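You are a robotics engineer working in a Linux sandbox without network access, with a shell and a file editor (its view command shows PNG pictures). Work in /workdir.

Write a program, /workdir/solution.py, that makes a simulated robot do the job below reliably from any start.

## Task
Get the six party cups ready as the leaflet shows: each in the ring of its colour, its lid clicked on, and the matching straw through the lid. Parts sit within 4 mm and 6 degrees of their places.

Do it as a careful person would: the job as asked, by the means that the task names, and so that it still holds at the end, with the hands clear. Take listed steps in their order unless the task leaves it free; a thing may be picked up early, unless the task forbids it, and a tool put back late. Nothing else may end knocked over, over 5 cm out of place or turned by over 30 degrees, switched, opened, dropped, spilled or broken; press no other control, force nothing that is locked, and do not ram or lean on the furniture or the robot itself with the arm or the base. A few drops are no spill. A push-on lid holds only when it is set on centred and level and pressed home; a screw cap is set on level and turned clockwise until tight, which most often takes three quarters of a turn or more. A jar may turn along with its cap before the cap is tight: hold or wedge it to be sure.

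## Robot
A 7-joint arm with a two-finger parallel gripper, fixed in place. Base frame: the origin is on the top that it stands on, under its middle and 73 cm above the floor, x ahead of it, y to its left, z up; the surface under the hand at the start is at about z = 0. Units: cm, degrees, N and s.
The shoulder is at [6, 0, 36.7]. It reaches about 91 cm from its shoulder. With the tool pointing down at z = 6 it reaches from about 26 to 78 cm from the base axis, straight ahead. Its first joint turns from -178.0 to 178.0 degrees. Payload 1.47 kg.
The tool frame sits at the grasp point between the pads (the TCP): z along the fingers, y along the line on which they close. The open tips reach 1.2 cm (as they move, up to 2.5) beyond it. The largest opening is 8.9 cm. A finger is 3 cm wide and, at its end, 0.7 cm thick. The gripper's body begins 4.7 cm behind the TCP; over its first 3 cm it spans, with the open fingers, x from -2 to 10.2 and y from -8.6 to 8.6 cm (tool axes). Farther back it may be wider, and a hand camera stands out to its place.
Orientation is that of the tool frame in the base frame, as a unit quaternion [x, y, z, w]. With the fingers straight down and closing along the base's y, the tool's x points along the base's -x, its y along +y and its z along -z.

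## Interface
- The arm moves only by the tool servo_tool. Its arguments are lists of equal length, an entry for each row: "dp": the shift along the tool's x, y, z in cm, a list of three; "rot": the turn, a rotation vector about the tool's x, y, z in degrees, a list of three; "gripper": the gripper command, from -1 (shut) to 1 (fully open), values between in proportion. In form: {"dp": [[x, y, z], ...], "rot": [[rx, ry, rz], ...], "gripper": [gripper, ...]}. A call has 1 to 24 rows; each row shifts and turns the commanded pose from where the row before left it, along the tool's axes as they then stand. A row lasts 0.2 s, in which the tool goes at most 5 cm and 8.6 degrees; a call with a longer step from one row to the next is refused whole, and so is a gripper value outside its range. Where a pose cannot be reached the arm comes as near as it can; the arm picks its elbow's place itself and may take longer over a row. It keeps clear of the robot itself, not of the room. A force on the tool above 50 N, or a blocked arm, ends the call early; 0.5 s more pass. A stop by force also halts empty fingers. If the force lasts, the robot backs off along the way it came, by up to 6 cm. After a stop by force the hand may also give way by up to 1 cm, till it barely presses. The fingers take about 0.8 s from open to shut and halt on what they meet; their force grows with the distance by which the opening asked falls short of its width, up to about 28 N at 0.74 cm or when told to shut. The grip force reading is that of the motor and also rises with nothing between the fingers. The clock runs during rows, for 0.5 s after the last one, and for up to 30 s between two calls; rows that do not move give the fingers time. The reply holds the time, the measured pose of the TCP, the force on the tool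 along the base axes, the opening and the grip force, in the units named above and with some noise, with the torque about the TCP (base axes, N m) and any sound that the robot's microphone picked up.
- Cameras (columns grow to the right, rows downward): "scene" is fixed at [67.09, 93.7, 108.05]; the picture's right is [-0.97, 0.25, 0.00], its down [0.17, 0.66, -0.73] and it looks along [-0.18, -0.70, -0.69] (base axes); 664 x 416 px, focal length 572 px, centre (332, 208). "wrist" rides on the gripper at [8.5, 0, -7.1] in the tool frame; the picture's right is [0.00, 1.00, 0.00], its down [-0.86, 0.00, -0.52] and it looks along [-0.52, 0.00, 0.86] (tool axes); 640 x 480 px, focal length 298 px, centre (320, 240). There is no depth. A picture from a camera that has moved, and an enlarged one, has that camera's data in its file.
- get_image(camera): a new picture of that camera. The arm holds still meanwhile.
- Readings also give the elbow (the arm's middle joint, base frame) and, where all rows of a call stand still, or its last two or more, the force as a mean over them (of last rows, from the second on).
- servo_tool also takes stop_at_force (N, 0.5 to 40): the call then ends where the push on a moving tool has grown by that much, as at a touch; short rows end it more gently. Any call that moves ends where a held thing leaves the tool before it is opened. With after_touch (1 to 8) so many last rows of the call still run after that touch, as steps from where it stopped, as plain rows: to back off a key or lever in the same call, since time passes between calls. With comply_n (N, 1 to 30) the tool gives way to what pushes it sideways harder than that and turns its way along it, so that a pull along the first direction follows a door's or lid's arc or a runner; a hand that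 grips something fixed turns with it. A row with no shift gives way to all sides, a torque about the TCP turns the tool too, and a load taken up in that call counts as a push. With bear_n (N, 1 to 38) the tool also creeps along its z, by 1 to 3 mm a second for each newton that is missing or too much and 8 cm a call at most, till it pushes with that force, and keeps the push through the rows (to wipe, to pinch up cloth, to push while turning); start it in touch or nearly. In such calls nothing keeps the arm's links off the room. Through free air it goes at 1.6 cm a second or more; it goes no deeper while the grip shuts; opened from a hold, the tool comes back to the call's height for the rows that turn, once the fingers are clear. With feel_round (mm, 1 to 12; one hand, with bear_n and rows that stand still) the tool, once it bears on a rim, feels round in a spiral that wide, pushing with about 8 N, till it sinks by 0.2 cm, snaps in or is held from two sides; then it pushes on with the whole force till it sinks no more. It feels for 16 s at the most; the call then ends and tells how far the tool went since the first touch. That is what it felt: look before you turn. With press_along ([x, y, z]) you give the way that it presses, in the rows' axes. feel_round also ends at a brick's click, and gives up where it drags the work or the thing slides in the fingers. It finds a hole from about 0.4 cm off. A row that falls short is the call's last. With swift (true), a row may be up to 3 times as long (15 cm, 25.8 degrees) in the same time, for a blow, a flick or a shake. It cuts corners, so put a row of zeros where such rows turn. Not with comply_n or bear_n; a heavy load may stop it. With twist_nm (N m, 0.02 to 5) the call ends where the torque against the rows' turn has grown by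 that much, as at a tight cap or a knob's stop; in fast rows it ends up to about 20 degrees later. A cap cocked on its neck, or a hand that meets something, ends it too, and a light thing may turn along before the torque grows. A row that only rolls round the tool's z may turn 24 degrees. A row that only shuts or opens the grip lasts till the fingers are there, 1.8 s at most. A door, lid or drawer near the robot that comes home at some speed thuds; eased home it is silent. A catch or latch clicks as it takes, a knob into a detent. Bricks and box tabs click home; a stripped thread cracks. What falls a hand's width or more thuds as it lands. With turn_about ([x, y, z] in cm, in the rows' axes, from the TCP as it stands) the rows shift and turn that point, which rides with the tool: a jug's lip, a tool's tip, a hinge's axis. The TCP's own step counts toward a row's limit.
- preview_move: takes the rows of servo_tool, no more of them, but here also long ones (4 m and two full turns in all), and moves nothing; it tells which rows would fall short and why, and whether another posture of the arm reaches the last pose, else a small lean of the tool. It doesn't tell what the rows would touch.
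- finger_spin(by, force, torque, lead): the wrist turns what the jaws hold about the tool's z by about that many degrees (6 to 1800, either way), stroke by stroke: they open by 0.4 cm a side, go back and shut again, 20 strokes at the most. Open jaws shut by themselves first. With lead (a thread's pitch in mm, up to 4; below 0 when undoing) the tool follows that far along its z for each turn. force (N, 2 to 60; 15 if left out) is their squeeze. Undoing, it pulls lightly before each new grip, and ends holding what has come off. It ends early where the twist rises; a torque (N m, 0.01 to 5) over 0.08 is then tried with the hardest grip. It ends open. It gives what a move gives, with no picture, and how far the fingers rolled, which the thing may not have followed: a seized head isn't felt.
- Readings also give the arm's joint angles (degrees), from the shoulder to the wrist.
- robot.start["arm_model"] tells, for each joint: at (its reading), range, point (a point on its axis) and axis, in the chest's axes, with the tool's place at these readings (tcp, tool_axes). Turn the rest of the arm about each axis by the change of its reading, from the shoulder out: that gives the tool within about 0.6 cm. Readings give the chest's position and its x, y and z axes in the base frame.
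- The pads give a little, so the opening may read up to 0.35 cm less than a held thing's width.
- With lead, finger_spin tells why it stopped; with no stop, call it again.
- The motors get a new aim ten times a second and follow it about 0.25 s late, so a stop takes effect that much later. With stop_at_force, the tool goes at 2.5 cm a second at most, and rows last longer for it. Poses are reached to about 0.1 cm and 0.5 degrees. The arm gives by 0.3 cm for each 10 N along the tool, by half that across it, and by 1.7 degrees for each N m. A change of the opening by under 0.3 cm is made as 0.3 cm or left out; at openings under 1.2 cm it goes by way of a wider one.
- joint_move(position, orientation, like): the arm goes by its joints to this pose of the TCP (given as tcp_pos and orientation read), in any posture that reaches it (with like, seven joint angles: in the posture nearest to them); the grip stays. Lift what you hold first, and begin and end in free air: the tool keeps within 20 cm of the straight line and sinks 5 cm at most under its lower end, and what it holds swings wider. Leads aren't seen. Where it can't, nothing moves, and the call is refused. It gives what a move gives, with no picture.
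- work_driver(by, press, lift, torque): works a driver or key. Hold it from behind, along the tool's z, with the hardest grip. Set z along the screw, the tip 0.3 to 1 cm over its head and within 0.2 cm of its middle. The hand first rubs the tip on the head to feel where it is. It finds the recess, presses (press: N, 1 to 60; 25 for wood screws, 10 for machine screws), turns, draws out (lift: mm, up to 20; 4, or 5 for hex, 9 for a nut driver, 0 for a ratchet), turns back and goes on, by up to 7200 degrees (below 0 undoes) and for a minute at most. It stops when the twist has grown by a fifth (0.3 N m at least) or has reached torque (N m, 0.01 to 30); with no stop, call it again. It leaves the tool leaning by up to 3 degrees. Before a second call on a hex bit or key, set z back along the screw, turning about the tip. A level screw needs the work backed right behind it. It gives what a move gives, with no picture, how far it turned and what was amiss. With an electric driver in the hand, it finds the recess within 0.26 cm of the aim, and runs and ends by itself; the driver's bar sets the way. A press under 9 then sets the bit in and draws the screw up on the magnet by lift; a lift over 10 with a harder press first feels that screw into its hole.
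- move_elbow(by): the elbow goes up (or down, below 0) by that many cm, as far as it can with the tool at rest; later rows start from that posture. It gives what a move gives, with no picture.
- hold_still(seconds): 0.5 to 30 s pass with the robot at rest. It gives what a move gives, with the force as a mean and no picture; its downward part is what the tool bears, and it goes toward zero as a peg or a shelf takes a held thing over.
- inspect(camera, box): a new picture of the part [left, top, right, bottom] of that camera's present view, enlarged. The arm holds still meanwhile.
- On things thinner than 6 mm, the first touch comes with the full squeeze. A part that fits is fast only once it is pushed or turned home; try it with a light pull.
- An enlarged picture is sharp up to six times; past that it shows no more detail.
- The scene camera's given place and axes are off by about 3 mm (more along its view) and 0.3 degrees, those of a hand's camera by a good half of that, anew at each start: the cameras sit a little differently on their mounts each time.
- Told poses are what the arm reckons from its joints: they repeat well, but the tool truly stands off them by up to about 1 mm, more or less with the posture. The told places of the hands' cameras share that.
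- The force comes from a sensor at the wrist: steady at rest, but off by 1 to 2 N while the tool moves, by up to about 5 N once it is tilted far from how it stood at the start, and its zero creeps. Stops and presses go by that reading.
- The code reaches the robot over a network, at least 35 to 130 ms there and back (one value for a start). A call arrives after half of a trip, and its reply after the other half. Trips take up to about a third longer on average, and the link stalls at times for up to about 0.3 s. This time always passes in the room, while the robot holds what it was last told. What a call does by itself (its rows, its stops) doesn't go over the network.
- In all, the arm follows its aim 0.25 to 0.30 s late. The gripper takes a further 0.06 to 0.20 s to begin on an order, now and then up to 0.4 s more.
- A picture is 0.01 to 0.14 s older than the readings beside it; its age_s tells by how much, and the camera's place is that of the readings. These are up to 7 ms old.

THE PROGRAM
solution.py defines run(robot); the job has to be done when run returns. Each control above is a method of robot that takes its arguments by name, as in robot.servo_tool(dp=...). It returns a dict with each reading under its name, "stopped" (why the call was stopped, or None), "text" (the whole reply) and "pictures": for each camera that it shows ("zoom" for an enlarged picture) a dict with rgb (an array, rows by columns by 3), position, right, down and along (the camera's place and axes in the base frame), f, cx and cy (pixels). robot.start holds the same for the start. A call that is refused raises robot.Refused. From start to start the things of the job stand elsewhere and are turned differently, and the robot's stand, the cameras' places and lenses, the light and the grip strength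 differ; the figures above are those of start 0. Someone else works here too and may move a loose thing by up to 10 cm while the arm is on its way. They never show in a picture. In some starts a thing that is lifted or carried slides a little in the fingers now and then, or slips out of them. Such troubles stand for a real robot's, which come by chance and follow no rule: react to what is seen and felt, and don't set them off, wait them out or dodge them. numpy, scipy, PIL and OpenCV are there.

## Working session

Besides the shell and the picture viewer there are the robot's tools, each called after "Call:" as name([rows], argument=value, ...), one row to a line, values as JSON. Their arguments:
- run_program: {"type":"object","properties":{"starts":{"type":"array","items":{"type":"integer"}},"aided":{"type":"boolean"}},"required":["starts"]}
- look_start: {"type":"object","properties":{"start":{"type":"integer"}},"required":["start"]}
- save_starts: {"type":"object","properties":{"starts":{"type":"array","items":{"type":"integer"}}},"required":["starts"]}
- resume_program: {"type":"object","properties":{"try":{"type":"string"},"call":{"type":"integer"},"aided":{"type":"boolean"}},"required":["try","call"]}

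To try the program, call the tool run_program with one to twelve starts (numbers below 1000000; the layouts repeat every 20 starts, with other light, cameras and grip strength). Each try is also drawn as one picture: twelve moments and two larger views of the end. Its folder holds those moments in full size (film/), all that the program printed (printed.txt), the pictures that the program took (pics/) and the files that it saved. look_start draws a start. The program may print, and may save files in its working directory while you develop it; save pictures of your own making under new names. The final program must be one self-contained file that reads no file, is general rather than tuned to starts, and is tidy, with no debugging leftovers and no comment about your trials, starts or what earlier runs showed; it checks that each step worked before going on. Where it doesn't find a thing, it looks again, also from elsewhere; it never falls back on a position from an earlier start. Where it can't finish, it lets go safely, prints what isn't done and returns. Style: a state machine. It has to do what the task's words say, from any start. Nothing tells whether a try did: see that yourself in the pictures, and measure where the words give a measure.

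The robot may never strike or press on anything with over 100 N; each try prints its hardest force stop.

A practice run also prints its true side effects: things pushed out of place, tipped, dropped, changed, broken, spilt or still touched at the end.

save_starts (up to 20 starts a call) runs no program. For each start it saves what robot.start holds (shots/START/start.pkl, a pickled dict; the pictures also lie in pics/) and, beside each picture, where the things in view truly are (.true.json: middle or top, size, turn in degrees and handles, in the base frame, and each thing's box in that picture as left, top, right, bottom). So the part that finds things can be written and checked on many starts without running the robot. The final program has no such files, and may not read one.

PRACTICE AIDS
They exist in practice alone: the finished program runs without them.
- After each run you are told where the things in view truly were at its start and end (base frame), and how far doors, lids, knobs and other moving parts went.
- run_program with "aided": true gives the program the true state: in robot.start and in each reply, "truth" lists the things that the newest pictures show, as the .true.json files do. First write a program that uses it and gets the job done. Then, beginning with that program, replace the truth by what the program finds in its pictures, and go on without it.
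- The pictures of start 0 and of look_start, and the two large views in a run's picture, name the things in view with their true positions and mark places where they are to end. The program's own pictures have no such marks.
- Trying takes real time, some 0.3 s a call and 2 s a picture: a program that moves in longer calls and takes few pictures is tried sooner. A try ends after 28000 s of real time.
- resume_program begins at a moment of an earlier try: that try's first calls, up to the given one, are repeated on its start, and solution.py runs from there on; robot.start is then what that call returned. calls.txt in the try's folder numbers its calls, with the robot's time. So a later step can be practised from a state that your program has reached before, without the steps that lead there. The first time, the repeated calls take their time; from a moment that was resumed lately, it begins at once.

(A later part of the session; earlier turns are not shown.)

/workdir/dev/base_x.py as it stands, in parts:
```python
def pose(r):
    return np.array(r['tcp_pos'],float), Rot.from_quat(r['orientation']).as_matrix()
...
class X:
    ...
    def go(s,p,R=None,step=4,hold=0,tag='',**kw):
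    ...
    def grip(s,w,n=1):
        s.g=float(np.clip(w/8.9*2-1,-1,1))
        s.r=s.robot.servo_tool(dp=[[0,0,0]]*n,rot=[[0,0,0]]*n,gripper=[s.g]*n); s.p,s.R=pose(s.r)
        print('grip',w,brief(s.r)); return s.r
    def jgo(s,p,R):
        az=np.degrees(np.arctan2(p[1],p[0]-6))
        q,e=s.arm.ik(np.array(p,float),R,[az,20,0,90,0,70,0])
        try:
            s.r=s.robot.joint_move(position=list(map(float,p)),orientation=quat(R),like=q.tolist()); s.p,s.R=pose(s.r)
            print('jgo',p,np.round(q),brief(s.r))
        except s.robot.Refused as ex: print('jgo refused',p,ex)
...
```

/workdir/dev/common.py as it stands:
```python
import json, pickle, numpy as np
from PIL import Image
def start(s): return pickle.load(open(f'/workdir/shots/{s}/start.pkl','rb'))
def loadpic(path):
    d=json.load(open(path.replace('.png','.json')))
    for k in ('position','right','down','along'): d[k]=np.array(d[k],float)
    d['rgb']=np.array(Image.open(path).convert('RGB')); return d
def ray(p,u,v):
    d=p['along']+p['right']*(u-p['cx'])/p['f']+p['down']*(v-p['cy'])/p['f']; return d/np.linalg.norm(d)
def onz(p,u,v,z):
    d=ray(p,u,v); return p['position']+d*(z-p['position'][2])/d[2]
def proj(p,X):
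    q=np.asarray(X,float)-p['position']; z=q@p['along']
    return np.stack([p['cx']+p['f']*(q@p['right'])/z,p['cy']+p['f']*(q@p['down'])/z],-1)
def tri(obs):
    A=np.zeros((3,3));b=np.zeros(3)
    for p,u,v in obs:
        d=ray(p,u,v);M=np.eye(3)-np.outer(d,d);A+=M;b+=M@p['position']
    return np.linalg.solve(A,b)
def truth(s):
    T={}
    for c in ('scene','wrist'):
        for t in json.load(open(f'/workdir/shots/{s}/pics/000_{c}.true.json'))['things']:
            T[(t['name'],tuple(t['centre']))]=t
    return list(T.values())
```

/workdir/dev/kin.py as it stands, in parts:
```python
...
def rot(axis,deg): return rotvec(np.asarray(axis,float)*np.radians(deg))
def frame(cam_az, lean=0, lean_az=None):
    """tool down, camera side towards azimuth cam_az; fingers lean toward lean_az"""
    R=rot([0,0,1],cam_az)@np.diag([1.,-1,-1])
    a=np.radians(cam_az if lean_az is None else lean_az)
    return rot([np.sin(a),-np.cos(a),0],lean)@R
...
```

```bash
cd /workdir && R=runs/003_start0; grep -v '^jgo \[' $R/printed.txt | sed -e 's/| orientation[^|]*//' -e 's/| torque[^|]*//' -e 's/| wrist_force[^|]*//' -e 's/| tcp_pos[^|]*//' | cut -c1-260; ls $R/pics/*.png; python3 -c "
from PIL import Image
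import glob
fs=sorted(glob.glob('$R/pics/*.png'))[2:]
W=Image.new('RGB',(1328,900))
W.paste(Image.open(fs[0]),(0,0));W.paste(Image.open(fs[1]),(664,0));W.paste(Image.open(fs[3]),(0,420));W.paste(Image.open(fs[4]),(664,420))
W.save('view/a.png')"
```

```text
go  [50 20 25] err [ 0.05  0.03 -0.05] [0.09 0.07 0.11] clock: 5.2 | finger_gap: 8.88 | gripper_force: 0.2 | joint angles: [18.7, 7.9, 6.0, 120.8, -1.3, 51.3, -49.5]
go  [50 20 25] err [ 0.01 -0.01 -0.03] [ 0.11 -0.01  0.17] clock: 8.2 | finger_gap: 8.88 | gripper_force: 0.0 | joint angles: [23.7, 7.8, 0.8, 120.8, -0.2, 51.4, 39.8]
grip 3 clock: 9.9 | mean force: [-0.06, -0.22, 0.09] | finger_gap: 3.0 | gripper_force: 0.2 | joint angles: [23.6, 7.8, 0.8, 120.9, -0.2, 51.4, 39.7]
go  [50.01 19.99 24.97] err [0. 0. 0.] [0. 0. 0.] clock: 10.7 | mean force: [-0.08, -0.23, 0.11] | finger_gap: 3.0 | gripper_force: 0.1 | joint angles: [23.6, 7.8, 0.8, 120.9, -0.2, 51.4, 39.7]
go  [50.01 19.99 24.97] err [0. 0. 0.] [0. 0. 0.] clock: 11.5 | mean force: [-0.09, -0.23, 0.08] | finger_gap: 3.0 | gripper_force: 0.0 | joint angles: [23.6, 7.8, 0.8, 120.9, -0.2, 51.4, 39.7]
go  [50.01 19.99 24.97] err [0. 0. 0.] [0. 0. 0.] clock: 12.3 | mean force: [-0.06, -0.23, 0.1] | finger_gap: 3.0 | gripper_force: 0.1 | joint angles: [23.6, 7.8, 0.8, 120.9, -0.2, 51.4, 39.7]
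go  [50 20 20] err [-0.04 -0.02  0.02] [-0.02 -0.11  0.  ] clock: 13.3 | finger_gap: 3.0 | gripper_force: 0.1 | joint angles: [23.6, 12.6, 0.9, 123.8, -0.4, 43.8, 39.8]
go  [49.96 19.98 20.02] err [ 0.    0.01 -0.01] [ 0.02  0.11 -0.  ] clock: 14.1 | mean force: [0.25, -0.36, -0.22] | finger_gap: 3.0 | gripper_force: 0.0 | joint angles: [23.6, 12.6, 0.9, 123.8, -0.4, 43.7, 39.8]
go  [50.  20.  20.1] err [ 0.08 -0.02  0.01] [0. 0. 0.] clock: 14.9 | finger_gap: 3.0 | gripper_force: 0.1 | joint angles: [23.5, 12.6, 0.9, 123.6, -0.4, 43.9, 39.7]
go  [50.1 20.  20.1] err [-0.03 -0.01  0.  ] [0. 0. 0.] clock: 15.7 | finger_gap: 3.0 | gripper_force: 0.0 | joint angles: [23.5, 12.6, 0.9, 123.6, -0.4, 43.9, 39.7]
go  [50 20 15] err [-0.08  0.05  0.02] [-0.37 -0.18  0.  ] clock: 17.3 | mean force: [0.24, 0.01, -0.09] | finger_gap: 3.0 | gripper_force: 0.0 | joint angles: [23.3, 18.5, 1.2, 125.4, 0.0, 36.2, 39.4]
go  [49.92 20.05 15.02] err [0.01 0.01 0.01] [0. 0. 0.] clock: 18.1 | mean force: [0.19, -0.07, 0.17] | finger_gap: 3.0 | gripper_force: 0.1 | joint angles: [23.3, 18.5, 1.2, 125.4, 0.0, 36.2, 39.5]
go  [50 10 25] err [-0.01 -0.06 -0.05] [0.23 0.34 0.  ] clock: 19.4 | finger_gap: 3.0 | gripper_force: 0.0 | joint angles: [14.4, 2.0, -1.6, 128.2, -0.2, 49.6, 12.9]
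go  [30 -8 22] err [ 0.09  0.03 -0.02] [0.17 0.07 0.33] clock: 23.3 | finger_gap: 3.0 | gripper_force: 0.0 | joint angles: [-30.1, -26.7, 12.0, 159.1, 6.3, 57.2, -3.4]
grip 4.5 clock: 24.5 | mean force: [0.06, -0.02, -0.03] | finger_gap: 4.52 | gripper_force: 0.1 | joint angles: [-30.1, -26.7, 11.9, 159.1, 6.3, 57.2, -3.4]
PREVIEW [17.1, -13, 3.8] -10 every row is in reach
PREVIEW [17.1, -13, 3.8] -20 every row is in reach
PREVIEW [17.1, -13, 3.8] -30 every row is in reach
jgo refused [ 15.63433579 -18.06437961  23.49615506] it found no way there; nothing moved
PREVIEW [14, -15, 3.8] -10 every row is in reach
PREVIEW [14, -15, 3.8] -20 every row is in reach
PREVIEW [14, -15, 3.8] -30 every row is in reach
jgo refused [ 18.22333709 -14.6680045   23.49615506] it found no way there; nothing moved
PREVIEW [16, -12, 3.8] -10 would fall short: row 8 (row 8: the arm would meet the robot's body; short by 0.7 cm and 1.0 degrees; no clear posture reaches the last pose from here; it does with the tool turned by [2.0, 15.0, 2.0] degrees about the base axes)
PREVIEW [16, -12, 3.8] -20 every row is in reach
PREVIEW [16, -12, 3.8] -30 every row is in reach
PREVIEW [10.1, -19.3, 3.8] -10 every row is in reach
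PREVIEW [10.1, -19.3, 3.8] -20 every row is in reach
PREVIEW [10.1, -19.3, 3.8] -30 every row is in reach
runs/003_start0/pics/000_scene.png
runs/003_start0/pics/000_wrist.png
runs/003_start0/pics/004_zoom.png
runs/003_start0/pics/006_zoom.png
runs/003_start0/pics/008_zoom.png
runs/003_start0/pics/022_wrist.png
runs/003_start0/pics/025_wrist.png
```

View /workdir/view/a.png

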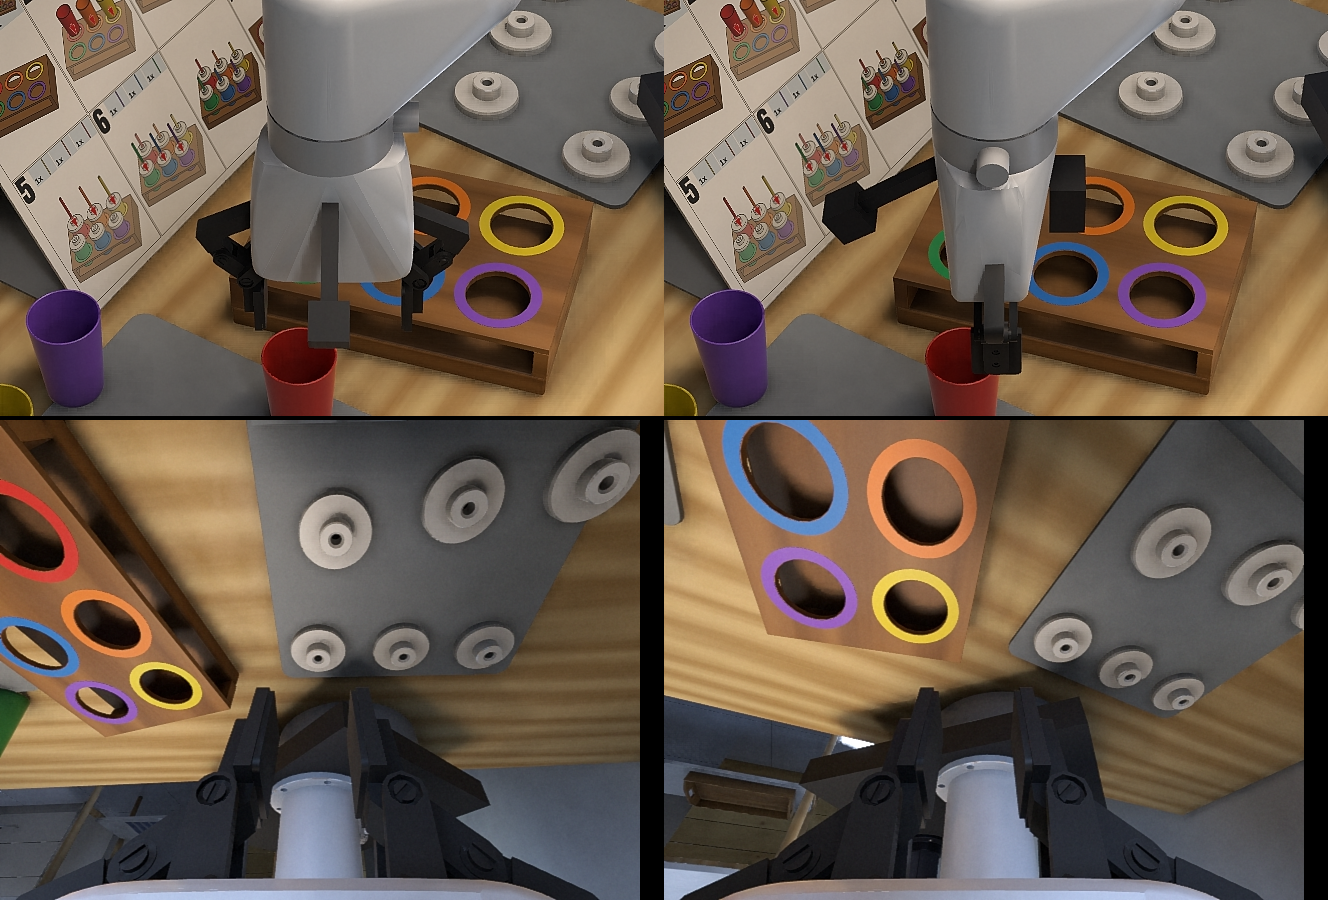

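```bash
cd /workdir/dev && python3 -c "
from common import *
import cv2
np.set_printoptions(precision=2,suppress=True,linewidth=200)
def ortho(p,z,c,half,res):
    g=np.arange(-half,half,res)+res/2
    Y,Xx=np.meshgrid(g,g,indexing='ij')
    uv=proj(p,np.stack([c[0]+Xx,c[1]-Y,np.full_like(Y,z)],-1))
    return cv2.remap(p['rgb'],(uv[...,0]-.5).astype('f4'),(uv[...,1]-.5).astype('f4'),cv2.INTER_CUBIC)
w=loadpic('../runs/002_start0/pics/011_wrist.png')
a=ortho(w,5.8,[37.7,-2.4],16,0.05)
z=loadpic('../runs/002_start0/pics/018_zoom.png')
c=onz(z,506,193,2.85); print(c)
b=ortho(z,2.85,c,4,0.0125)
Image.fromarray(np.hstack([a,b])).save('../view/a.png')
w=loadpic('../runs/003_start0/pics/022_wrist.png');w2=loadpic('../runs/003_start0/pics/025_wrist.png')
print([onz(w,u,v-420,2.85) for u,v in [(335,540),(469,509),(607,483),(318,659),(403,658),(490,656)]])
print([onz(w2,u-664,v-420,2.85) for u,v in [(1179,549),(1277,582),(1064,648),(1131,678),(1183,702)]])
"
```

```text
[ 24.02 -24.03   2.85]
[array([ 24.72, -23.53,   2.85]), array([ 18.51, -31.83,   2.85]), array([ 12.48, -39.22,   2.85]), array([ 17.54, -12.84,   2.85]), array([ 10.57, -18.95,   2.85]), array([  3.63, -25.24,   2.85])]
[array([ 24.74, -23.27,   2.85]), array([ 18.5 , -31.65,   2.85]), array([ 17.56, -12.44,   2.85]), array([ 10.43, -18.9 ,   2.85]), array([  3.78, -24.82,   2.85])]
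```

View /workdir/view/a.png

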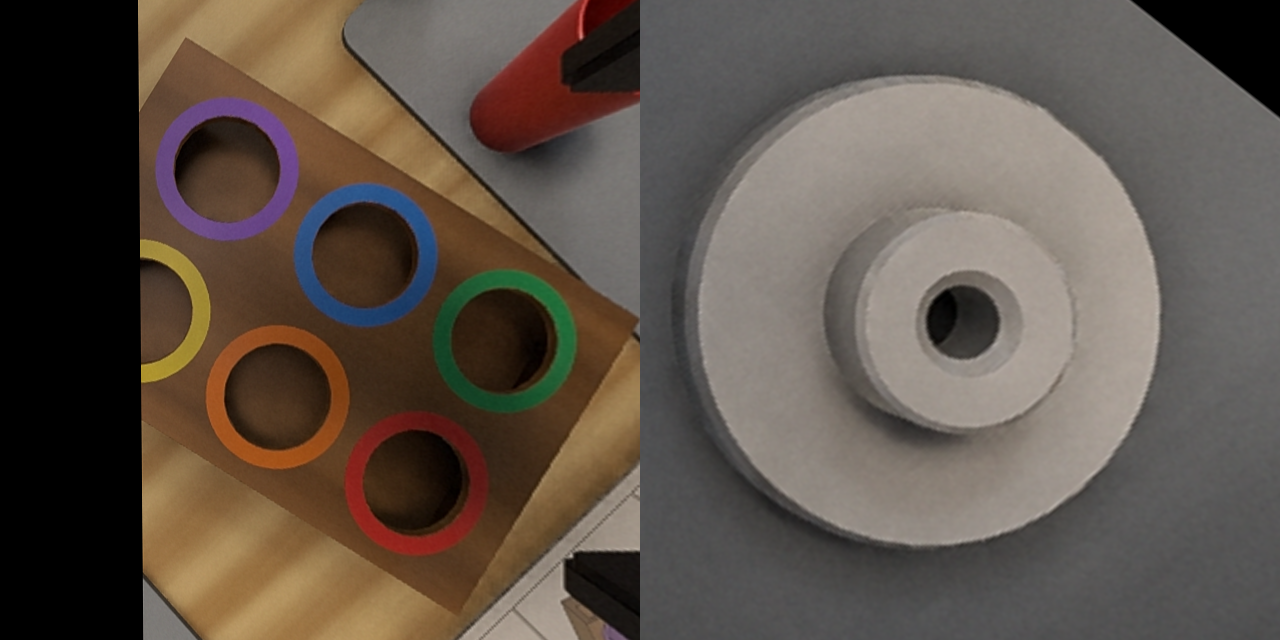

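```bash
cd /workdir && cat dev/kin.py dev/base_x.py > solution.py; cat >> solution.py <<'EOF'
def run(robot):
    x=X(robot)
    sc=robot.start['pictures']['scene']
    def zoom(p):
        q=np.array(p)-sc['position']; z=q@sc['along']; u=sc['cx']+sc['f']*(q@sc['right'])/z; v=sc['cy']+sc['f']*(q@sc['down'])/z
        robot.inspect(camera='scene',box=[int(u-56),int(v-35),int(u+56),int(v+35)])
    def wr(): robot.get_image(camera='wrist')
    def tr(name,near):
        r=robot.get_image(camera='scene')
        t=min([t for t in r['truth'] if t['name']==name],key=lambda t:np.linalg.norm(np.array(t['centre'][:2])-near[:2])); print('TRUE',t)
    C=np.array([37.7,-2.4,0]); ring=C+rot([0,0,1],148)@[-8.2,4.2,0]
    print(ring)
    x.jgo([50.6,10.5,22],frame(12)); wr()
    x.go([50.6,10.5,8.95],frame(12),step=2); wr()
    for w in (6.2,5.9,5.6,5.3): x.grip(w)
    wr()
    x.go([50.6,10.5,18],step=2,hold=2); wr(); tr('party cup',x.p)
    x.go(ring+[0,0,18],frame(-15)); wr()
    x.go(ring+[0,0,11],step=2)
    x.go(ring+[0,0,8],step=0.5,stop_at_force=4)
    x.grip(7); zoom(x.p); tr('party cup',ring)
    x.go(ring+[0,0,24]); wr()
    x.grip(4.6)
    x.go([25,-22,27],frame(-50))
    x.go([3.1,-27,24],frame(-80,-10))
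    x.go([3.1,-25.5,12],frame(-90)); wr()
    x.go([3.1,-25.5,4.15],frame(-90),step=2); wr()
    for w in (3.0,2.6,2.0,0): x.grip(w)
    wr()
    x.go([3.1,-25.5,12]); wr(); tr('cup lid',x.p)
    x.go([10,-28,22],frame(-80,-10))
    x.go([30,-18,22],frame(-40))
    x.go(ring+[0,0,16],frame(-15)); wr()
    x.go(ring+[0,0,13.8],frame(-15)); wr(); zoom(x.p-[0,0,3])
    x.go(ring+[0,0,11],step=0.3,stop_at_force=3); zoom(x.p-[0,0,3]); tr('cup lid',x.p)
    for i in range(8):
        r=x.go(x.p-[0,0,0.2],hold=2)
        if 'click' in r['text'] or r['wrist_force'][2]>35: break
    zoom(x.p-[0,0,3]); tr('cup lid',x.p)
    x.grip(4.5); x.go(ring+[0,0,24]); wr();tr('cup lid',x.p)
    x.grip(2.5)
    s=np.array([26.4,-34.2,0])
    x.go(s+[0,0,24],frame(-138+180)); wr()
    x.go(s+[0,0,15.6],step=2); wr()
    x.grip(0.5); wr()
    x.go(s+[0,0,28.5],step=2); wr(); tr('party straw',x.p)
    x.go(ring+[0,0,28.5],frame(-15)); wr()
    x.go(ring+[0,0,26.8],frame(-15)); wr(); robot.inspect(camera='wrist',box=[260,160,380,250]); tr('party straw',x.p)
    x.go(ring+[0,0,24],step=0.3,stop_at_force=3); zoom(ring+[0,0,12])
    x.go(ring+[0,0,14.5],step=0.5,stop_at_force=8); zoom(ring+[0,0,12]); tr('party straw',x.p)
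    x.grip(2.5); x.go(ring+[0,0,26]); wr(); tr('party straw',x.p)
EOF
```

```text
(no output)
```

Call:
run_program(starts=[0], aided=true)

```text
start 0: the program ran to its end; ended at 81 s after 85 calls; force stops 0; side effects: none; picture: runs/004_start0/film.png
truly, at the start (base frame, cm): cup carrier middle [37.7, -2.4, 2.9], turned 148.0 degrees; party cup middle [50.6, 10.5, 4.9], turned -115.0 degrees; party straw middle [26.4, -34.2, 8.1], turned -138.0 degrees; party cup middle [52.1, 30.2, 4.6], turned 2.0 degrees; party straw middle [16.5, -43.0, 8.1], turned -138.0 degrees; party cup middle [73.8, 10.2, 4.9], turned 5.0 degrees; party straw middle [33.0, -28.4, 8.1], turned -138.0 degrees; party cup middle [42.8, 21.3, 4.6], turned -49.0 degrees; party straw middle [19.8, -40.1, 8.1], turned -138.0 degrees; party cup middle [73.0, 24.9, 4.6], turned 8.0 degrees; party straw middle [29.7, -31.3, 8.1], turned -138.0 degrees; party cup middle [67.5, 1.9, 4.9], turned 37.0 degrees; party straw middle [23.1, -37.2, 8.1], turned -138.0 degrees; cup lid middle [17.1, -13.0, 1.7], turned -138.0 degrees; cup lid middle [10.1, -19.3, 1.7], turned -138.0 degrees; cup lid middle [3.1, -25.5, 1.7], turned -138.0 degrees
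truly, at the end (base frame, cm): cup carrier middle [37.7, -2.4, 2.9], turned 148.0 degrees; party cup middle [42.6, -10.4, 6.5], turned -143.0 degrees; party straw middle [42.6, -10.4, 10.1], turned 165.0 degrees; party cup middle [52.1, 30.2, 4.6], turned 2.0 degrees; party straw middle [16.5, -43.0, 8.1], turned -138.0 degrees; party cup middle [73.8, 10.2, 4.9], turned 5.0 degrees; party straw middle [33.0, -28.4, 8.1], turned -138.0 degrees; party cup middle [42.8, 21.3, 4.6], turned -49.0 degrees; party straw middle [19.8, -40.1, 8.1], turned -138.0 degrees; party cup middle [73.0, 24.9, 4.6], turned 8.0 degrees; party straw middle [29.7, -31.3, 8.1], turned -138.0 degrees; party cup middle [67.5, 1.9, 4.9], turned 37.0 degrees; party straw middle [23.1, -37.2, 8.1], turned -138.0 degrees; cup lid middle [17.1, -13.0, 1.7], turned -138.0 degrees; cup lid middle [10.1, -19.3, 1.7], turned -138.0 degrees; cup lid middle [42.6, -10.4, 11.1], turned -63.0 degrees
0, 'foot_top_z': [13.6, 28.6]}
go  [ 42.43 -10.31  28.5 ] err [ 0.  -0.2  0. ] [-0.2   0.26  0.06] clock: 69.9 | tcp_pos: [42.43, -10.51, 28.5] | orientation: [0.991, -0.131, 0.002, -0.002] | wrist_force: [0.3, -0.2, -0.2] | torque: [0.04, 0.02, -0.01] | finger_gap: 0.64 | gripper_force: 3.3 | joint angles: [-22.5, -14.7, 6.0, 139.4, 2.2, 55.0, -2.9]
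go  [ 42.43 -10.31  26.8 ] err [0.   0.02 0.04] [ 0.05 -0.47  0.06] clock: 70.8 | tcp_pos: [42.43, -10.29, 26.84] | orientation: [0.991, -0.131, -0.004, 0.001] | wrist_force: [-0.1, -0.4, 0.2] | torque: [0.06, -0.05, 0.0] | finger_gap: 0.64 | gripper_force: 3.1 | joint angles: [-22.4, -12.9, 6.5, 140.6, 1.6, 52.6, -1.9]
TRUE {'name': 'party straw', 'centre': [42.4, -10.3, 19.3], 'size': [0.8, 0.8, 15.0], 'yaw': 165.0, 'tilt': 1, 'foot_top_z': [11.8, 26.8]}
go  [ 42.43 -10.31  24.  ] err [-0.04  0.02  0.03] [0. 0. 0.] clock: 73.6 | tcp_pos: [42.39, -10.29, 24.03] | orientation: [0.991, -0.131, -0.004, 0.001] | wrist_force: [0.0, -0.6, 0.1] | torque: [0.11, -0.01, 0.0] | finger_gap: 0.64 | gripper_force: 3.4 | joint angles: [-22.3, -10.1, 6.5, 143.0, 1.3, 47.4, -1.6]
go  [ 42.43 -10.31  14.5 ] err [ 0.09 -0.01  2.24] [0. 0. 0.] clock: 77.7 | tcp_pos: [42.52, -10.32, 16.74] | orientation: [0.991, -0.131, -0.004, 0.001] | wrist_force: [0.0, -0.3, -0.2] | torque: [0.06, -0.02, -0.01] | finger_gap: 0.64 | gripper_force: 3.2 | joint angles: [-22.1, 0.2, 6.4, 146.8, -0.4, 33.4, -0.3] | stopped in row 18: the force on the tool changed by as much as was asked; the commanded pose now lies on the row's line, as far along as the tool got
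TRUE {'name': 'party straw', 'centre': [42.6, -10.4, 10.5], 'size': [0.8, 0.8, 15.0], 'yaw': 165.0, 'tilt': 1, 'foot_top_z': [3.0, 18.0]}
grip 2.5 clock: 79.1 | tcp_pos: [42.52, -10.32, 16.75] | orientation: [0.991, -0.131, -0.004, 0.001] | wrist_force: [-0.3, 0.0, 0.0] | mean force: [-0.21, -0.23, -0.02] | torque: [0.01, -0.05, -0.01] | finger_gap: 2.48 | gripper_force: 0.1 | joint angles: [-22.1, 0.2, 6.4, 146.8, -0.4, 33.4, -0.3]
go  [ 42.43 -10.31  26.  ] err [-0.05  0.03  0.02] [ 0.02  0.11 -0.  ] clock: 80.4 | tcp_pos: [42.38, -10.28, 26.02] | orientation: [0.991, -0.131, -0.003, 0.001] | wrist_force: [-0.3, -0.4, 0.1] | torque: [0.08, -0.05, -0.01] | finger_gap: 2.48 | gripper_force: 0.0 | joint angles: [-21.5, -12.2, 5.7, 141.5, 1.3, 51.0, -1.7]
TRUE {'name': 'party straw', 'centre': [42.6, -10.4, 10.1], 'size': [0.8, 0.8, 15.0], 'yaw': 165.0, 'tilt': 0, 'foot_top_z': [2.6, 17.6]}
```

```bash
cd /workdir && R=$(ls -d runs/* | tail -1); echo $R; cat $R/printed.txt | sed -e 's/| orientation[^|]*//' -e 's/| torque[^|]*//' -e 's/| tcp_pos[^|]*//' -e 's/| joint angles[^|]*//' -e "s/'size[^]]*]//" | cut -c1-260; ls $R/pics/*.png | xargs -n1 basename | tr '\n' ' '
```

```text
runs/004_start0
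[ 42.42833348 -10.30713997   0.        ]
jgo [50.6, 10.5, 22] [ 13.   6.  -0. 128.  -0.  45.   1.] clock: 2.9 | wrist_force: [0.0, -0.1, 0.2] | finger_gap: 8.88 | gripper_force: 0.0 
go  [50.6  10.5   8.95] err [0.   0.01 0.03] [-0.33 -0.15  0.41] clock: 4.9 | wrist_force: [-0.4, -0.2, -0.2] | finger_gap: 8.88 | gripper_force: 0.1 
grip 6.2 clock: 6.4 | wrist_force: [-0.5, 0.0, -0.2] | mean force: [-0.25, -0.14, 0.0] | finger_gap: 6.2 | gripper_force: 0.0 
grip 5.9 clock: 7.7 | wrist_force: [-0.3, -0.1, 0.2] | mean force: [-0.27, -0.11, 0.02] | finger_gap: 5.88 | gripper_force: 0.0 
grip 5.6 clock: 9.0 | wrist_force: [-0.2, -0.2, 0.5] | mean force: [-0.24, -0.14, 0.21] | finger_gap: 5.68 | gripper_force: 1.7 
grip 5.3 clock: 10.0 | wrist_force: [-0.6, -0.3, 1.0] | mean force: [-0.39, -0.22, 0.71] | finger_gap: 5.56 | gripper_force: 8.8 
go  [50.6 10.5 18. ] err [-0.04  0.03  0.01] [-0.01  0.11  0.  ] clock: 12.1 | wrist_force: [-0.2, -0.3, -0.4] | mean force: [-0.25, -0.12, 0.07] | finger_gap: 5.56 | gripper_force: 8.7 
TRUE {'name': 'party cup', 'centre': [50.6, 10.5, 13.9], , 'yaw': -115.0, 'tilt': 0, 'foot_top_z': [9.6, 18.1]}
go  [ 42.43 -10.31  18.  ] err [0.08 0.05 0.  ] [0.14 0.21 0.06] clock: 14.8 | wrist_force: [0.1, -0.2, -0.3] | finger_gap: 5.56 | gripper_force: 9.2 
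go  [ 42.43 -10.31  11.  ] err [ 0.04  0.05 -0.01] [0. 0. 0.] clock: 16.4 | wrist_force: [0.1, -0.1, -0.2] | finger_gap: 5.56 | gripper_force: 9.4 
go  [ 42.43 -10.31   8.  ] err [0.02 0.07 2.55] [-0.    0.    0.11] clock: 17.5 | wrist_force: [0.0, -0.3, -0.5] | finger_gap: 5.56 | gripper_force: 9.3 | stopped in row 3: the force on the tool changed by as much as was asked; the commanded pose now lies on t
grip 7 clock: 19.5 | wrist_force: [0.0, -0.4, -0.4] | mean force: [0.01, -0.26, -0.22] | finger_gap: 6.96 | gripper_force: 0.0 
TRUE {'name': 'party cup', 'centre': [42.4, -10.2, 6.5], , 'yaw': -142.0, 'tilt': 0, 'foot_top_z': [2.2, 10.7]}
go  [ 42.43 -10.31  24.  ] err [-0.09  0.02  0.07] [0. 0. 0.] clock: 21.2 | wrist_force: [-0.2, -0.1, 0.1] | finger_gap: 6.96 | gripper_force: 0.0 
grip 4.6 clock: 22.4 | wrist_force: [-0.1, -0.1, 0.1] | mean force: [0.02, -0.06, 0.12] | finger_gap: 4.56 | gripper_force: 0.0 
go  [ 25 -22  27] err [ 0.07 -0.05 -0.07] [-0.05 -0.1  -0.2 ] clock: 24.3 | wrist_force: [0.0, 0.3, 0.0] | finger_gap: 4.56 | gripper_force: 0.0 
go  [  3.1 -27.   24. ] err [-0.11  0.06  0.04] [ 0.12  0.32 -0.07] clock: 26.1 | wrist_force: [0.0, -0.5, 0.0] | finger_gap: 4.56 | gripper_force: 0.1 
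go  [  3.1 -25.5  12. ] err [0.02 0.04 0.01] [-0.16 -0.49  0.32] clock: 27.5 | wrist_force: [0.0, -0.2, 0.2] | finger_gap: 4.56 | gripper_force: 0.1 
go  [  3.1  -25.5    4.15] err [ 0.02 -0.07 -0.01] [ 0.32  0.16 -0.16] clock: 29.5 | wrist_force: [0.6, 0.0, -0.1] | finger_gap: 4.56 | gripper_force: 0.1 
grip 3.0 clock: 30.8 | wrist_force: [0.2, -0.5, 0.0] | mean force: [0.14, -0.13, -0.09] | finger_gap: 2.96 | gripper_force: 0.1 
grip 2.6 clock: 32.1 | wrist_force: [0.0, -0.1, 0.0] | mean force: [0.21, -0.16, 0.12] | finger_gap: 2.72 | gripper_force: 17.9 
grip 2.0 clock: 33.5 | wrist_force: [0.0, -0.4, -0.1] | mean force: [0.11, -0.17, 0.32] | finger_gap: 2.72 | gripper_force: 27.6 
grip 0 clock: 34.2 | wrist_force: [0.0, -0.3, 0.1] | mean force: [0.12, -0.16, 0.32] | finger_gap: 2.72 | gripper_force: 26.9 
go  [  3.1 -25.5  12. ] err [0.05 0.04 0.05] [-0.32  0.16 -0.  ] clock: 35.7 | wrist_force: [0.1, -0.2, -0.3] | finger_gap: 2.72 | gripper_force: 26.7 
TRUE {'name': 'cup lid', 'centre': [3.1, -25.4, 9.7], , 'yaw': -138.0, 'tilt': 0, 'foot_top_z': [8.5, 10.8]}
go  [ 10 -28  22] err [ 0.06 -0.01 -0.06] [ 0.16 -0.17 -0.04] clock: 37.2 | wrist_force: [0.2, -0.4, 0.2] | finger_gap: 2.72 | gripper_force: 27.3 
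go  [ 30 -18  22] err [-0.05 -0.14  0.05] [ 0.07 -0.15 -0.01] clock: 39.8 | wrist_force: [0.5, -0.2, 0.2] | finger_gap: 2.72 | gripper_force: 26.7 
go  [ 42.43 -10.31  16.  ] err [ 0.02  0.13 -0.03] [-0.24 -0.08 -0.07] clock: 41.2 | wrist_force: [0.1, -0.2, -0.3] | finger_gap: 2.72 | gripper_force: 27.2 
go  [ 42.43 -10.31  13.8 ] err [-0.11 -0.05  0.04] [0.14 0.21 0.06] clock: 42.0 | wrist_force: [-0.2, -0.3, 0.1] | finger_gap: 2.72 | gripper_force: 27.8 
go  [ 42.43 -10.31  11.  ] err [ 0.01 -0.1   2.63] [-0.11  0.02 -0.  ] clock: 43.4 | wrist_force: [0.0, -0.2, 0.7] | finger_gap: 2.72 | gripper_force: 27.0 | stopped in row 3: the force on the tool changed by as much as was asked; the commanded pose now lies o
TRUE {'name': 'cup lid', 'centre': [42.4, -10.4, 11.3], , 'yaw': -63.0, 'tilt': 1, 'foot_top_z': [10.1, 12.4]}
go  [ 42.44 -10.41  13.43] err [ 0.05 -0.02  0.18] [ 0.11 -0.02  0.  ] clock: 44.7 | wrist_force: [-0.6, 0.0, 4.1] | mean force: [-0.77, 0.08, 4.02] | finger_gap: 2.72 | gripper_force: 27.1 
go  [ 42.49 -10.43  13.41] err [ 0.07 -0.04  0.19] [ 0.02  0.11 -0.  ] clock: 45.9 | wrist_force: [-1.2, 0.6, 8.3] | mean force: [-1.27, 0.63, 8.39] | finger_gap: 2.72 | gripper_force: 27.0 
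go  [ 42.56 -10.47  13.4 ] err [ 0.1  -0.02  0.18] [0. 0. 0.] clock: 47.1 | wrist_force: [-2.0, 1.2, 12.3] | mean force: [-2.29, 1.06, 12.22] | finger_gap: 2.72 | gripper_force: 27.2 
go  [ 42.66 -10.49  13.38] err [ 0.05 -0.02  0.22] [0.13 0.1  0.  ] clock: 48.3 | wrist_force: [-2.6, 1.3, 14.9] | mean force: [-2.53, 1.13, 14.76] | finger_gap: 2.72 | gripper_force: 27.3 
go  [ 42.71 -10.51  13.4 ] err [0.   0.01 0.19] [ 0.02  0.11 -0.  ] clock: 49.5 | wrist_force: [-3.7, 1.8, 19.3] | mean force: [-3.76, 1.7, 19.17] | finger_gap: 2.72 | gripper_force: 26.8 
go  [ 42.71 -10.5   13.39] err [-0.02  0.04  0.08] [-0.13 -0.1  -0.  ] clock: 50.6 | wrist_force: [-5.4, 2.1, 22.2] | mean force: [-5.4, 2.17, 22.09] | finger_gap: 2.72 | gripper_force: 27.2 | heard: snap
go  [ 42.69 -10.46  13.27] err [0.03 0.01 0.19] [0. 0. 0.] clock: 51.9 | wrist_force: [-6.9, 2.6, 26.8] | mean force: [-6.94, 2.54, 26.69] | finger_gap: 2.72 | gripper_force: 27.0 
go  [ 42.72 -10.45  13.26] err [0.02 0.01 0.2 ] [0. 0. 0.] clock: 53.0 | wrist_force: [-9.0, 3.1, 31.9] | mean force: [-9.02, 3.1, 31.78] | finger_gap: 2.72 | gripper_force: 27.0 
TRUE {'name': 'cup lid', 'centre': [42.7, -10.4, 11.1], , 'yaw': -62.0, 'tilt': 1, 'foot_top_z': [9.9, 12.3]}
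grip 4.5 clock: 56.1 | wrist_force: [0.0, -0.5, -0.1] | mean force: [0.2, -0.31, 0.25] | finger_gap: 4.52 | gripper_force: 0.1 
go  [ 42.43 -10.31  24.  ] err [-0.29  0.05 -1.51] [0.13 0.1  0.11] clock: 57.5 | wrist_force: [0.2, 0.0, -0.1] | finger_gap: 4.52 | gripper_force: 0.1 
TRUE {'name': 'cup lid', 'centre': [42.6, -10.4, 11.1], , 'yaw': -63.0, 'tilt': 0, 'foot_top_z': [10.0, 12.3]}
grip 2.5 clock: 58.8 | wrist_force: [0.1, -0.2, 0.0] | mean force: [0.05, -0.01, -0.19] | finger_gap: 2.52 | gripper_force: 0.0 
go  [ 26.4 -34.2  24. ] err [0.08 0.07 0.1 ] [ 0.15 -0.07  0.27] clock: 61.8 | wrist_force: [0.0, 0.0, 0.4] | finger_gap: 2.52 | gripper_force: 0.2 
go  [ 26.4 -34.2  15.6] err [-0.04  0.03 -0.05] [-0.11 -0.04 -0.21] clock: 63.5 | wrist_force: [0.2, 0.5, 0.2] | finger_gap: 2.52 | gripper_force: 0.1 
grip 0.5 clock: 64.8 | wrist_force: [0.1, 0.0, 0.3] | mean force: [0.07, 0.04, 0.14] | finger_gap: 0.64 | gripper_force: 3.2 
go  [ 26.4 -34.2  28.5] err [0.02 0.   0.  ] [ 0.11  0.04 -0.  ] clock: 66.8 | wrist_force: [0.2, 0.0, -0.6] | finger_gap: 0.64 | gripper_force: 3.6 
TRUE {'name': 'party straw', 'centre': [26.4, -34.3, 21.1], , 'yaw': -138.0, 'tilt': 0, 'foot_top_z': [13.6, 28.6]}
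go  [ 42.43 -10.31  28.5 ] err [ 0.  -0.2  0. ] [-0.2   0.26  0.06] clock: 69.9 | wrist_force: [0.3, -0.2, -0.2] | finger_gap: 0.64 | gripper_force: 3.3 
go  [ 42.43 -10.31  26.8 ] err [0.   0.02 0.04] [ 0.05 -0.47  0.06] clock: 70.8 | wrist_force: [-0.1, -0.4, 0.2] | finger_gap: 0.64 | gripper_force: 3.1 
TRUE {'name': 'party straw', 'centre': [42.4, -10.3, 19.3], , 'yaw': 165.0, 'tilt': 1, 'foot_top_z': [11.8, 26.8]}
go  [ 42.43 -10.31  24.  ] err [-0.04  0.02  0.03] [0. 0. 0.] clock: 73.6 | wrist_force: [0.0, -0.6, 0.1] | finger_gap: 0.64 | gripper_force: 3.4 
go  [ 42.43 -10.31  14.5 ] err [ 0.09 -0.01  2.24] [0. 0. 0.] clock: 77.7 | wrist_force: [0.0, -0.3, -0.2] | finger_gap: 0.64 | gripper_force: 3.2 | stopped in row 18: the force on the tool changed by as much as was asked; the commanded pose now lies on the ro
TRUE {'name': 'party straw', 'centre': [42.6, -10.4, 10.5], , 'yaw': 165.0, 'tilt': 1, 'foot_top_z': [3.0, 18.0]}
grip 2.5 clock: 79.1 | wrist_force: [-0.3, 0.0, 0.0] | mean force: [-0.21, -0.23, -0.02] | finger_gap: 2.48 | gripper_force: 0.1 
go  [ 42.43 -10.31  26.  ] err [-0.05  0.03  0.02] [ 0.02  0.11 -0.  ] clock: 80.4 | wrist_force: [-0.3, -0.4, 0.1] | finger_gap: 2.48 | gripper_force: 0.0 
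TRUE {'name': 'party straw', 'centre': [42.6, -10.4, 10.1], , 'yaw': 165.0, 'tilt': 0, 'foot_top_z': [2.6, 17.6]}
000_scene.png 000_wrist.png 002_wrist.png 004_wrist.png 010_wrist.png 013_wrist.png 014_scene.png 016_wrist.png 021_zoom.png 022_scene.png 024_wrist.png 030_wrist.png 032_wrist.png 038_wrist.png 040_wrist.png 041_scene.png 046_wrist.png 048_wrist.png 049_zoom.png 051_zoom.png 052_scene.png 062_zoom.png 063_scene.png 066_wrist.png 067_scene.png 070_wrist.png 073_wrist.png 075_wrist.png 077_wrist.png 078_scene.png 080_wrist.png 082_wrist.png 083_zoom.png 084_scene.png 086_zoom.png 089_zoom.png 090_scene.png 093_wrist.png 094_scene.png 
```

```bash
cd /workdir && cat > dev/mont.py <<'EOF'
import sys,glob
from PIL import Image, ImageDraw
run=glob.glob(f'/workdir/runs/{sys.argv[1]}*')[0]; ids=sys.argv[2:]
cols=2 if len(ids)<=4 else 3 if len(ids)<=9 else 4
w=1280//cols; h=w*3//4
W=Image.new('RGB',(w*cols,h*((len(ids)+cols-1)//cols)))
for i,k in enumerate(ids):
    f=glob.glob(f'{run}/pics/{int(k):03d}_*.png')[-1]; im=Image.open(f).convert('RGB'); im.thumbnail((w,h),Image.LANCZOS)
    ImageDraw.Draw(im).text((4,4),k,fill=(255,255,0)); W.paste(im,((i%cols)*w,(i//cols)*h))
W.save('/workdir/view/a.png')
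EOF
python3 dev/mont.py 004 2 10 16 24 30 40 48 66 21 62 77 83
```

```text
(no output)
```

View /workdir/view/a.png

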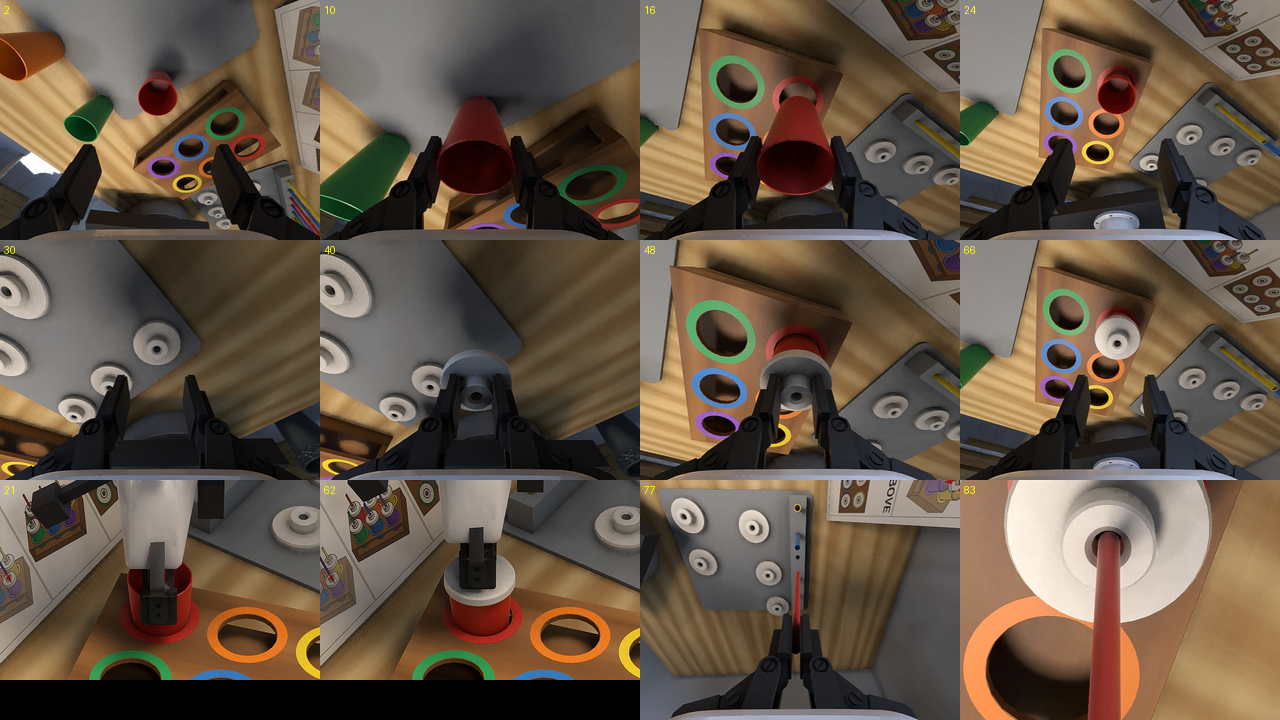

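```bash
cd /workdir && python3 - <<'EOF'
import sys; sys.path.insert(0,'dev')
from common import *
T={s:truth(s) for s in range(20)}
D={s:{'car':[(t['centre'][:2],t['yaw']) for t in T[s] if 'carrier' in t['name']][0],
 'cups':[t['centre'] for t in T[s] if t['name']=='party cup'],
 'straws':[t['centre'] for t in T[s] if 'straw' in t['name']],
 'lids':[t['centre'] for t in T[s] if 'lid' in t['name']]} for s in range(20)}
src=open('dev/kin.py').read()+open('dev/base_x.py').read()+'D='+repr(D)+'''
import json
def cyl(p): return np.array([np.hypot(p[0]-6,p[1]),np.degrees(np.arctan2(p[1],p[0]-6)),p[2]])
def at(v):
    r,az,z,psi,lean=v
    return np.array([6+r*np.cos(np.radians(az)),r*np.sin(np.radians(az)),z]),frame(az+psi,lean)
def run(robot):
    x=X(robot)
    c0=[t for t in robot.start['truth'] if t['name']=='party cup'][0]['centre']
    key=min(D,key=lambda s:min(np.linalg.norm(np.array(c)-c0) for c in D[s]['cups'])+np.linalg.norm(np.array(D[s]['car'][0])-[t for t in robot.start['truth'] if 'carrier' in t['name']][0]['centre'][:2]))
    d=D[key]; log=[]
    x.go(x.p+[0,0,max(0,38-x.p[2])])
    cur=np.array([38,cyl(x.p)[1],40,0,0.])
    x.jgo(*at(cur)); cp,cR=x.p,x.R
    def to(v,tag):
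        nonlocal cur,cp,cR
        v=np.array(v,float); dd=v-cur
        n=int(np.ceil(max(abs(dd[0])/3,abs(dd[2])/3,abs(dd[1])*max(v[0],cur[0])/57/3,(abs(dd[1]+dd[3])+abs(dd[4]))/8,1)))
        n=max(n,int(np.ceil(np.linalg.norm([dd[0],dd[2],dd[1]*max(v[0],cur[0])/57])/4.5)))
        dp=[];ro=[]
        for i in range(1,n+1):
            p,R=at(cur+dd*i/n); dp.append((cR.T@(p-cp)).tolist()); ro.append(Rot.from_matrix(cR.T@R).as_rotvec(degrees=True).tolist()); cp,cR=p,R
        dp.append([0,0,0]); ro.append([0,0,0])
        for i in range(0,len(dp),24): r=robot.servo_tool(dp=dp[i:i+24],rot=ro[i:i+24],gripper=[1]*len(dp[i:i+24]))
        cur=v; mp,mR=pose(r); e=np.linalg.norm(mp-cp); ea=Rot.from_matrix(mR.T@cR).magnitude()*57.3
        if e>0.4 or ea>1: cp,cR=mp,mR
        if tag:
            g=robot.get_image(camera='wrist')
            log.append(dict(tag=tag,v=v.tolist(),tcp=r['tcp_pos'],quat=r['orientation'],q=r['joint angles'],truth=g['truth'],stopped=r['stopped'],err=[e,ea]))
    to([38,-70,40,-90,0],'survey');to([38,-45,40,-90,0],None)
    for az in (-110,-70,-30,10,50): pass
    to([38,-25,40,-90,0],'survey');to([38,20,40,-90,0],'survey')
    to([38,45,40,90,0],'survey');to([38,0,40,90,0],'survey');to([38,-45,40,90,0],'survey')
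    c=np.array(d['car'][0]+[5.8])
    def view(c,psi,lean,dist,tag):
        az=cyl(c)[1]
        R=frame(az+psi,lean); cam=c-R@np.array([-0.36,0,0.933])*dist; p=cam-R@[8.5,0,-7.1]
        v=cyl(p); v[0]=max(v[0],24); v[2]=max(v[2],21)
        to([v[0],v[1],v[2],az+psi-v[1],lean],tag)
    for psi,lean in ((120,0),(40,10),(-40,-5),(-120,5)): view(c,psi,lean,27,'carrier')
    for cup in sorted(d['cups'],key=lambda c:cyl(c)[1])[::2]:
        r=cyl(cup)[0]; view(np.array(cup),0,float(np.clip((r-55)*1.5,-15,35)),27,'cup')
    to([38,cur[1],30,0,0],None)
    s=np.mean(d['straws'],0); l=np.mean(d['lids'],0)
    to([38,cyl(l)[1],30,0,0],None)
    view((s+2*l)/3*[1,1,0.4],0,float(np.clip((cyl(l)[0]-50)*1.5,0,35)),32,'lids')
    view(s,70,0,27,'straws') if cyl(s)[0]<55 else view(s,20,20,27,'straws')
    json.dump(dict(layout=key,log=log),open('log.json','w'))
    print('max err',max(l['err'][0] for l in log),[l['stopped'] for l in log if l['stopped']])
'''
open('solution.py','w').write(src)
EOF
```

```text
(no output)
```

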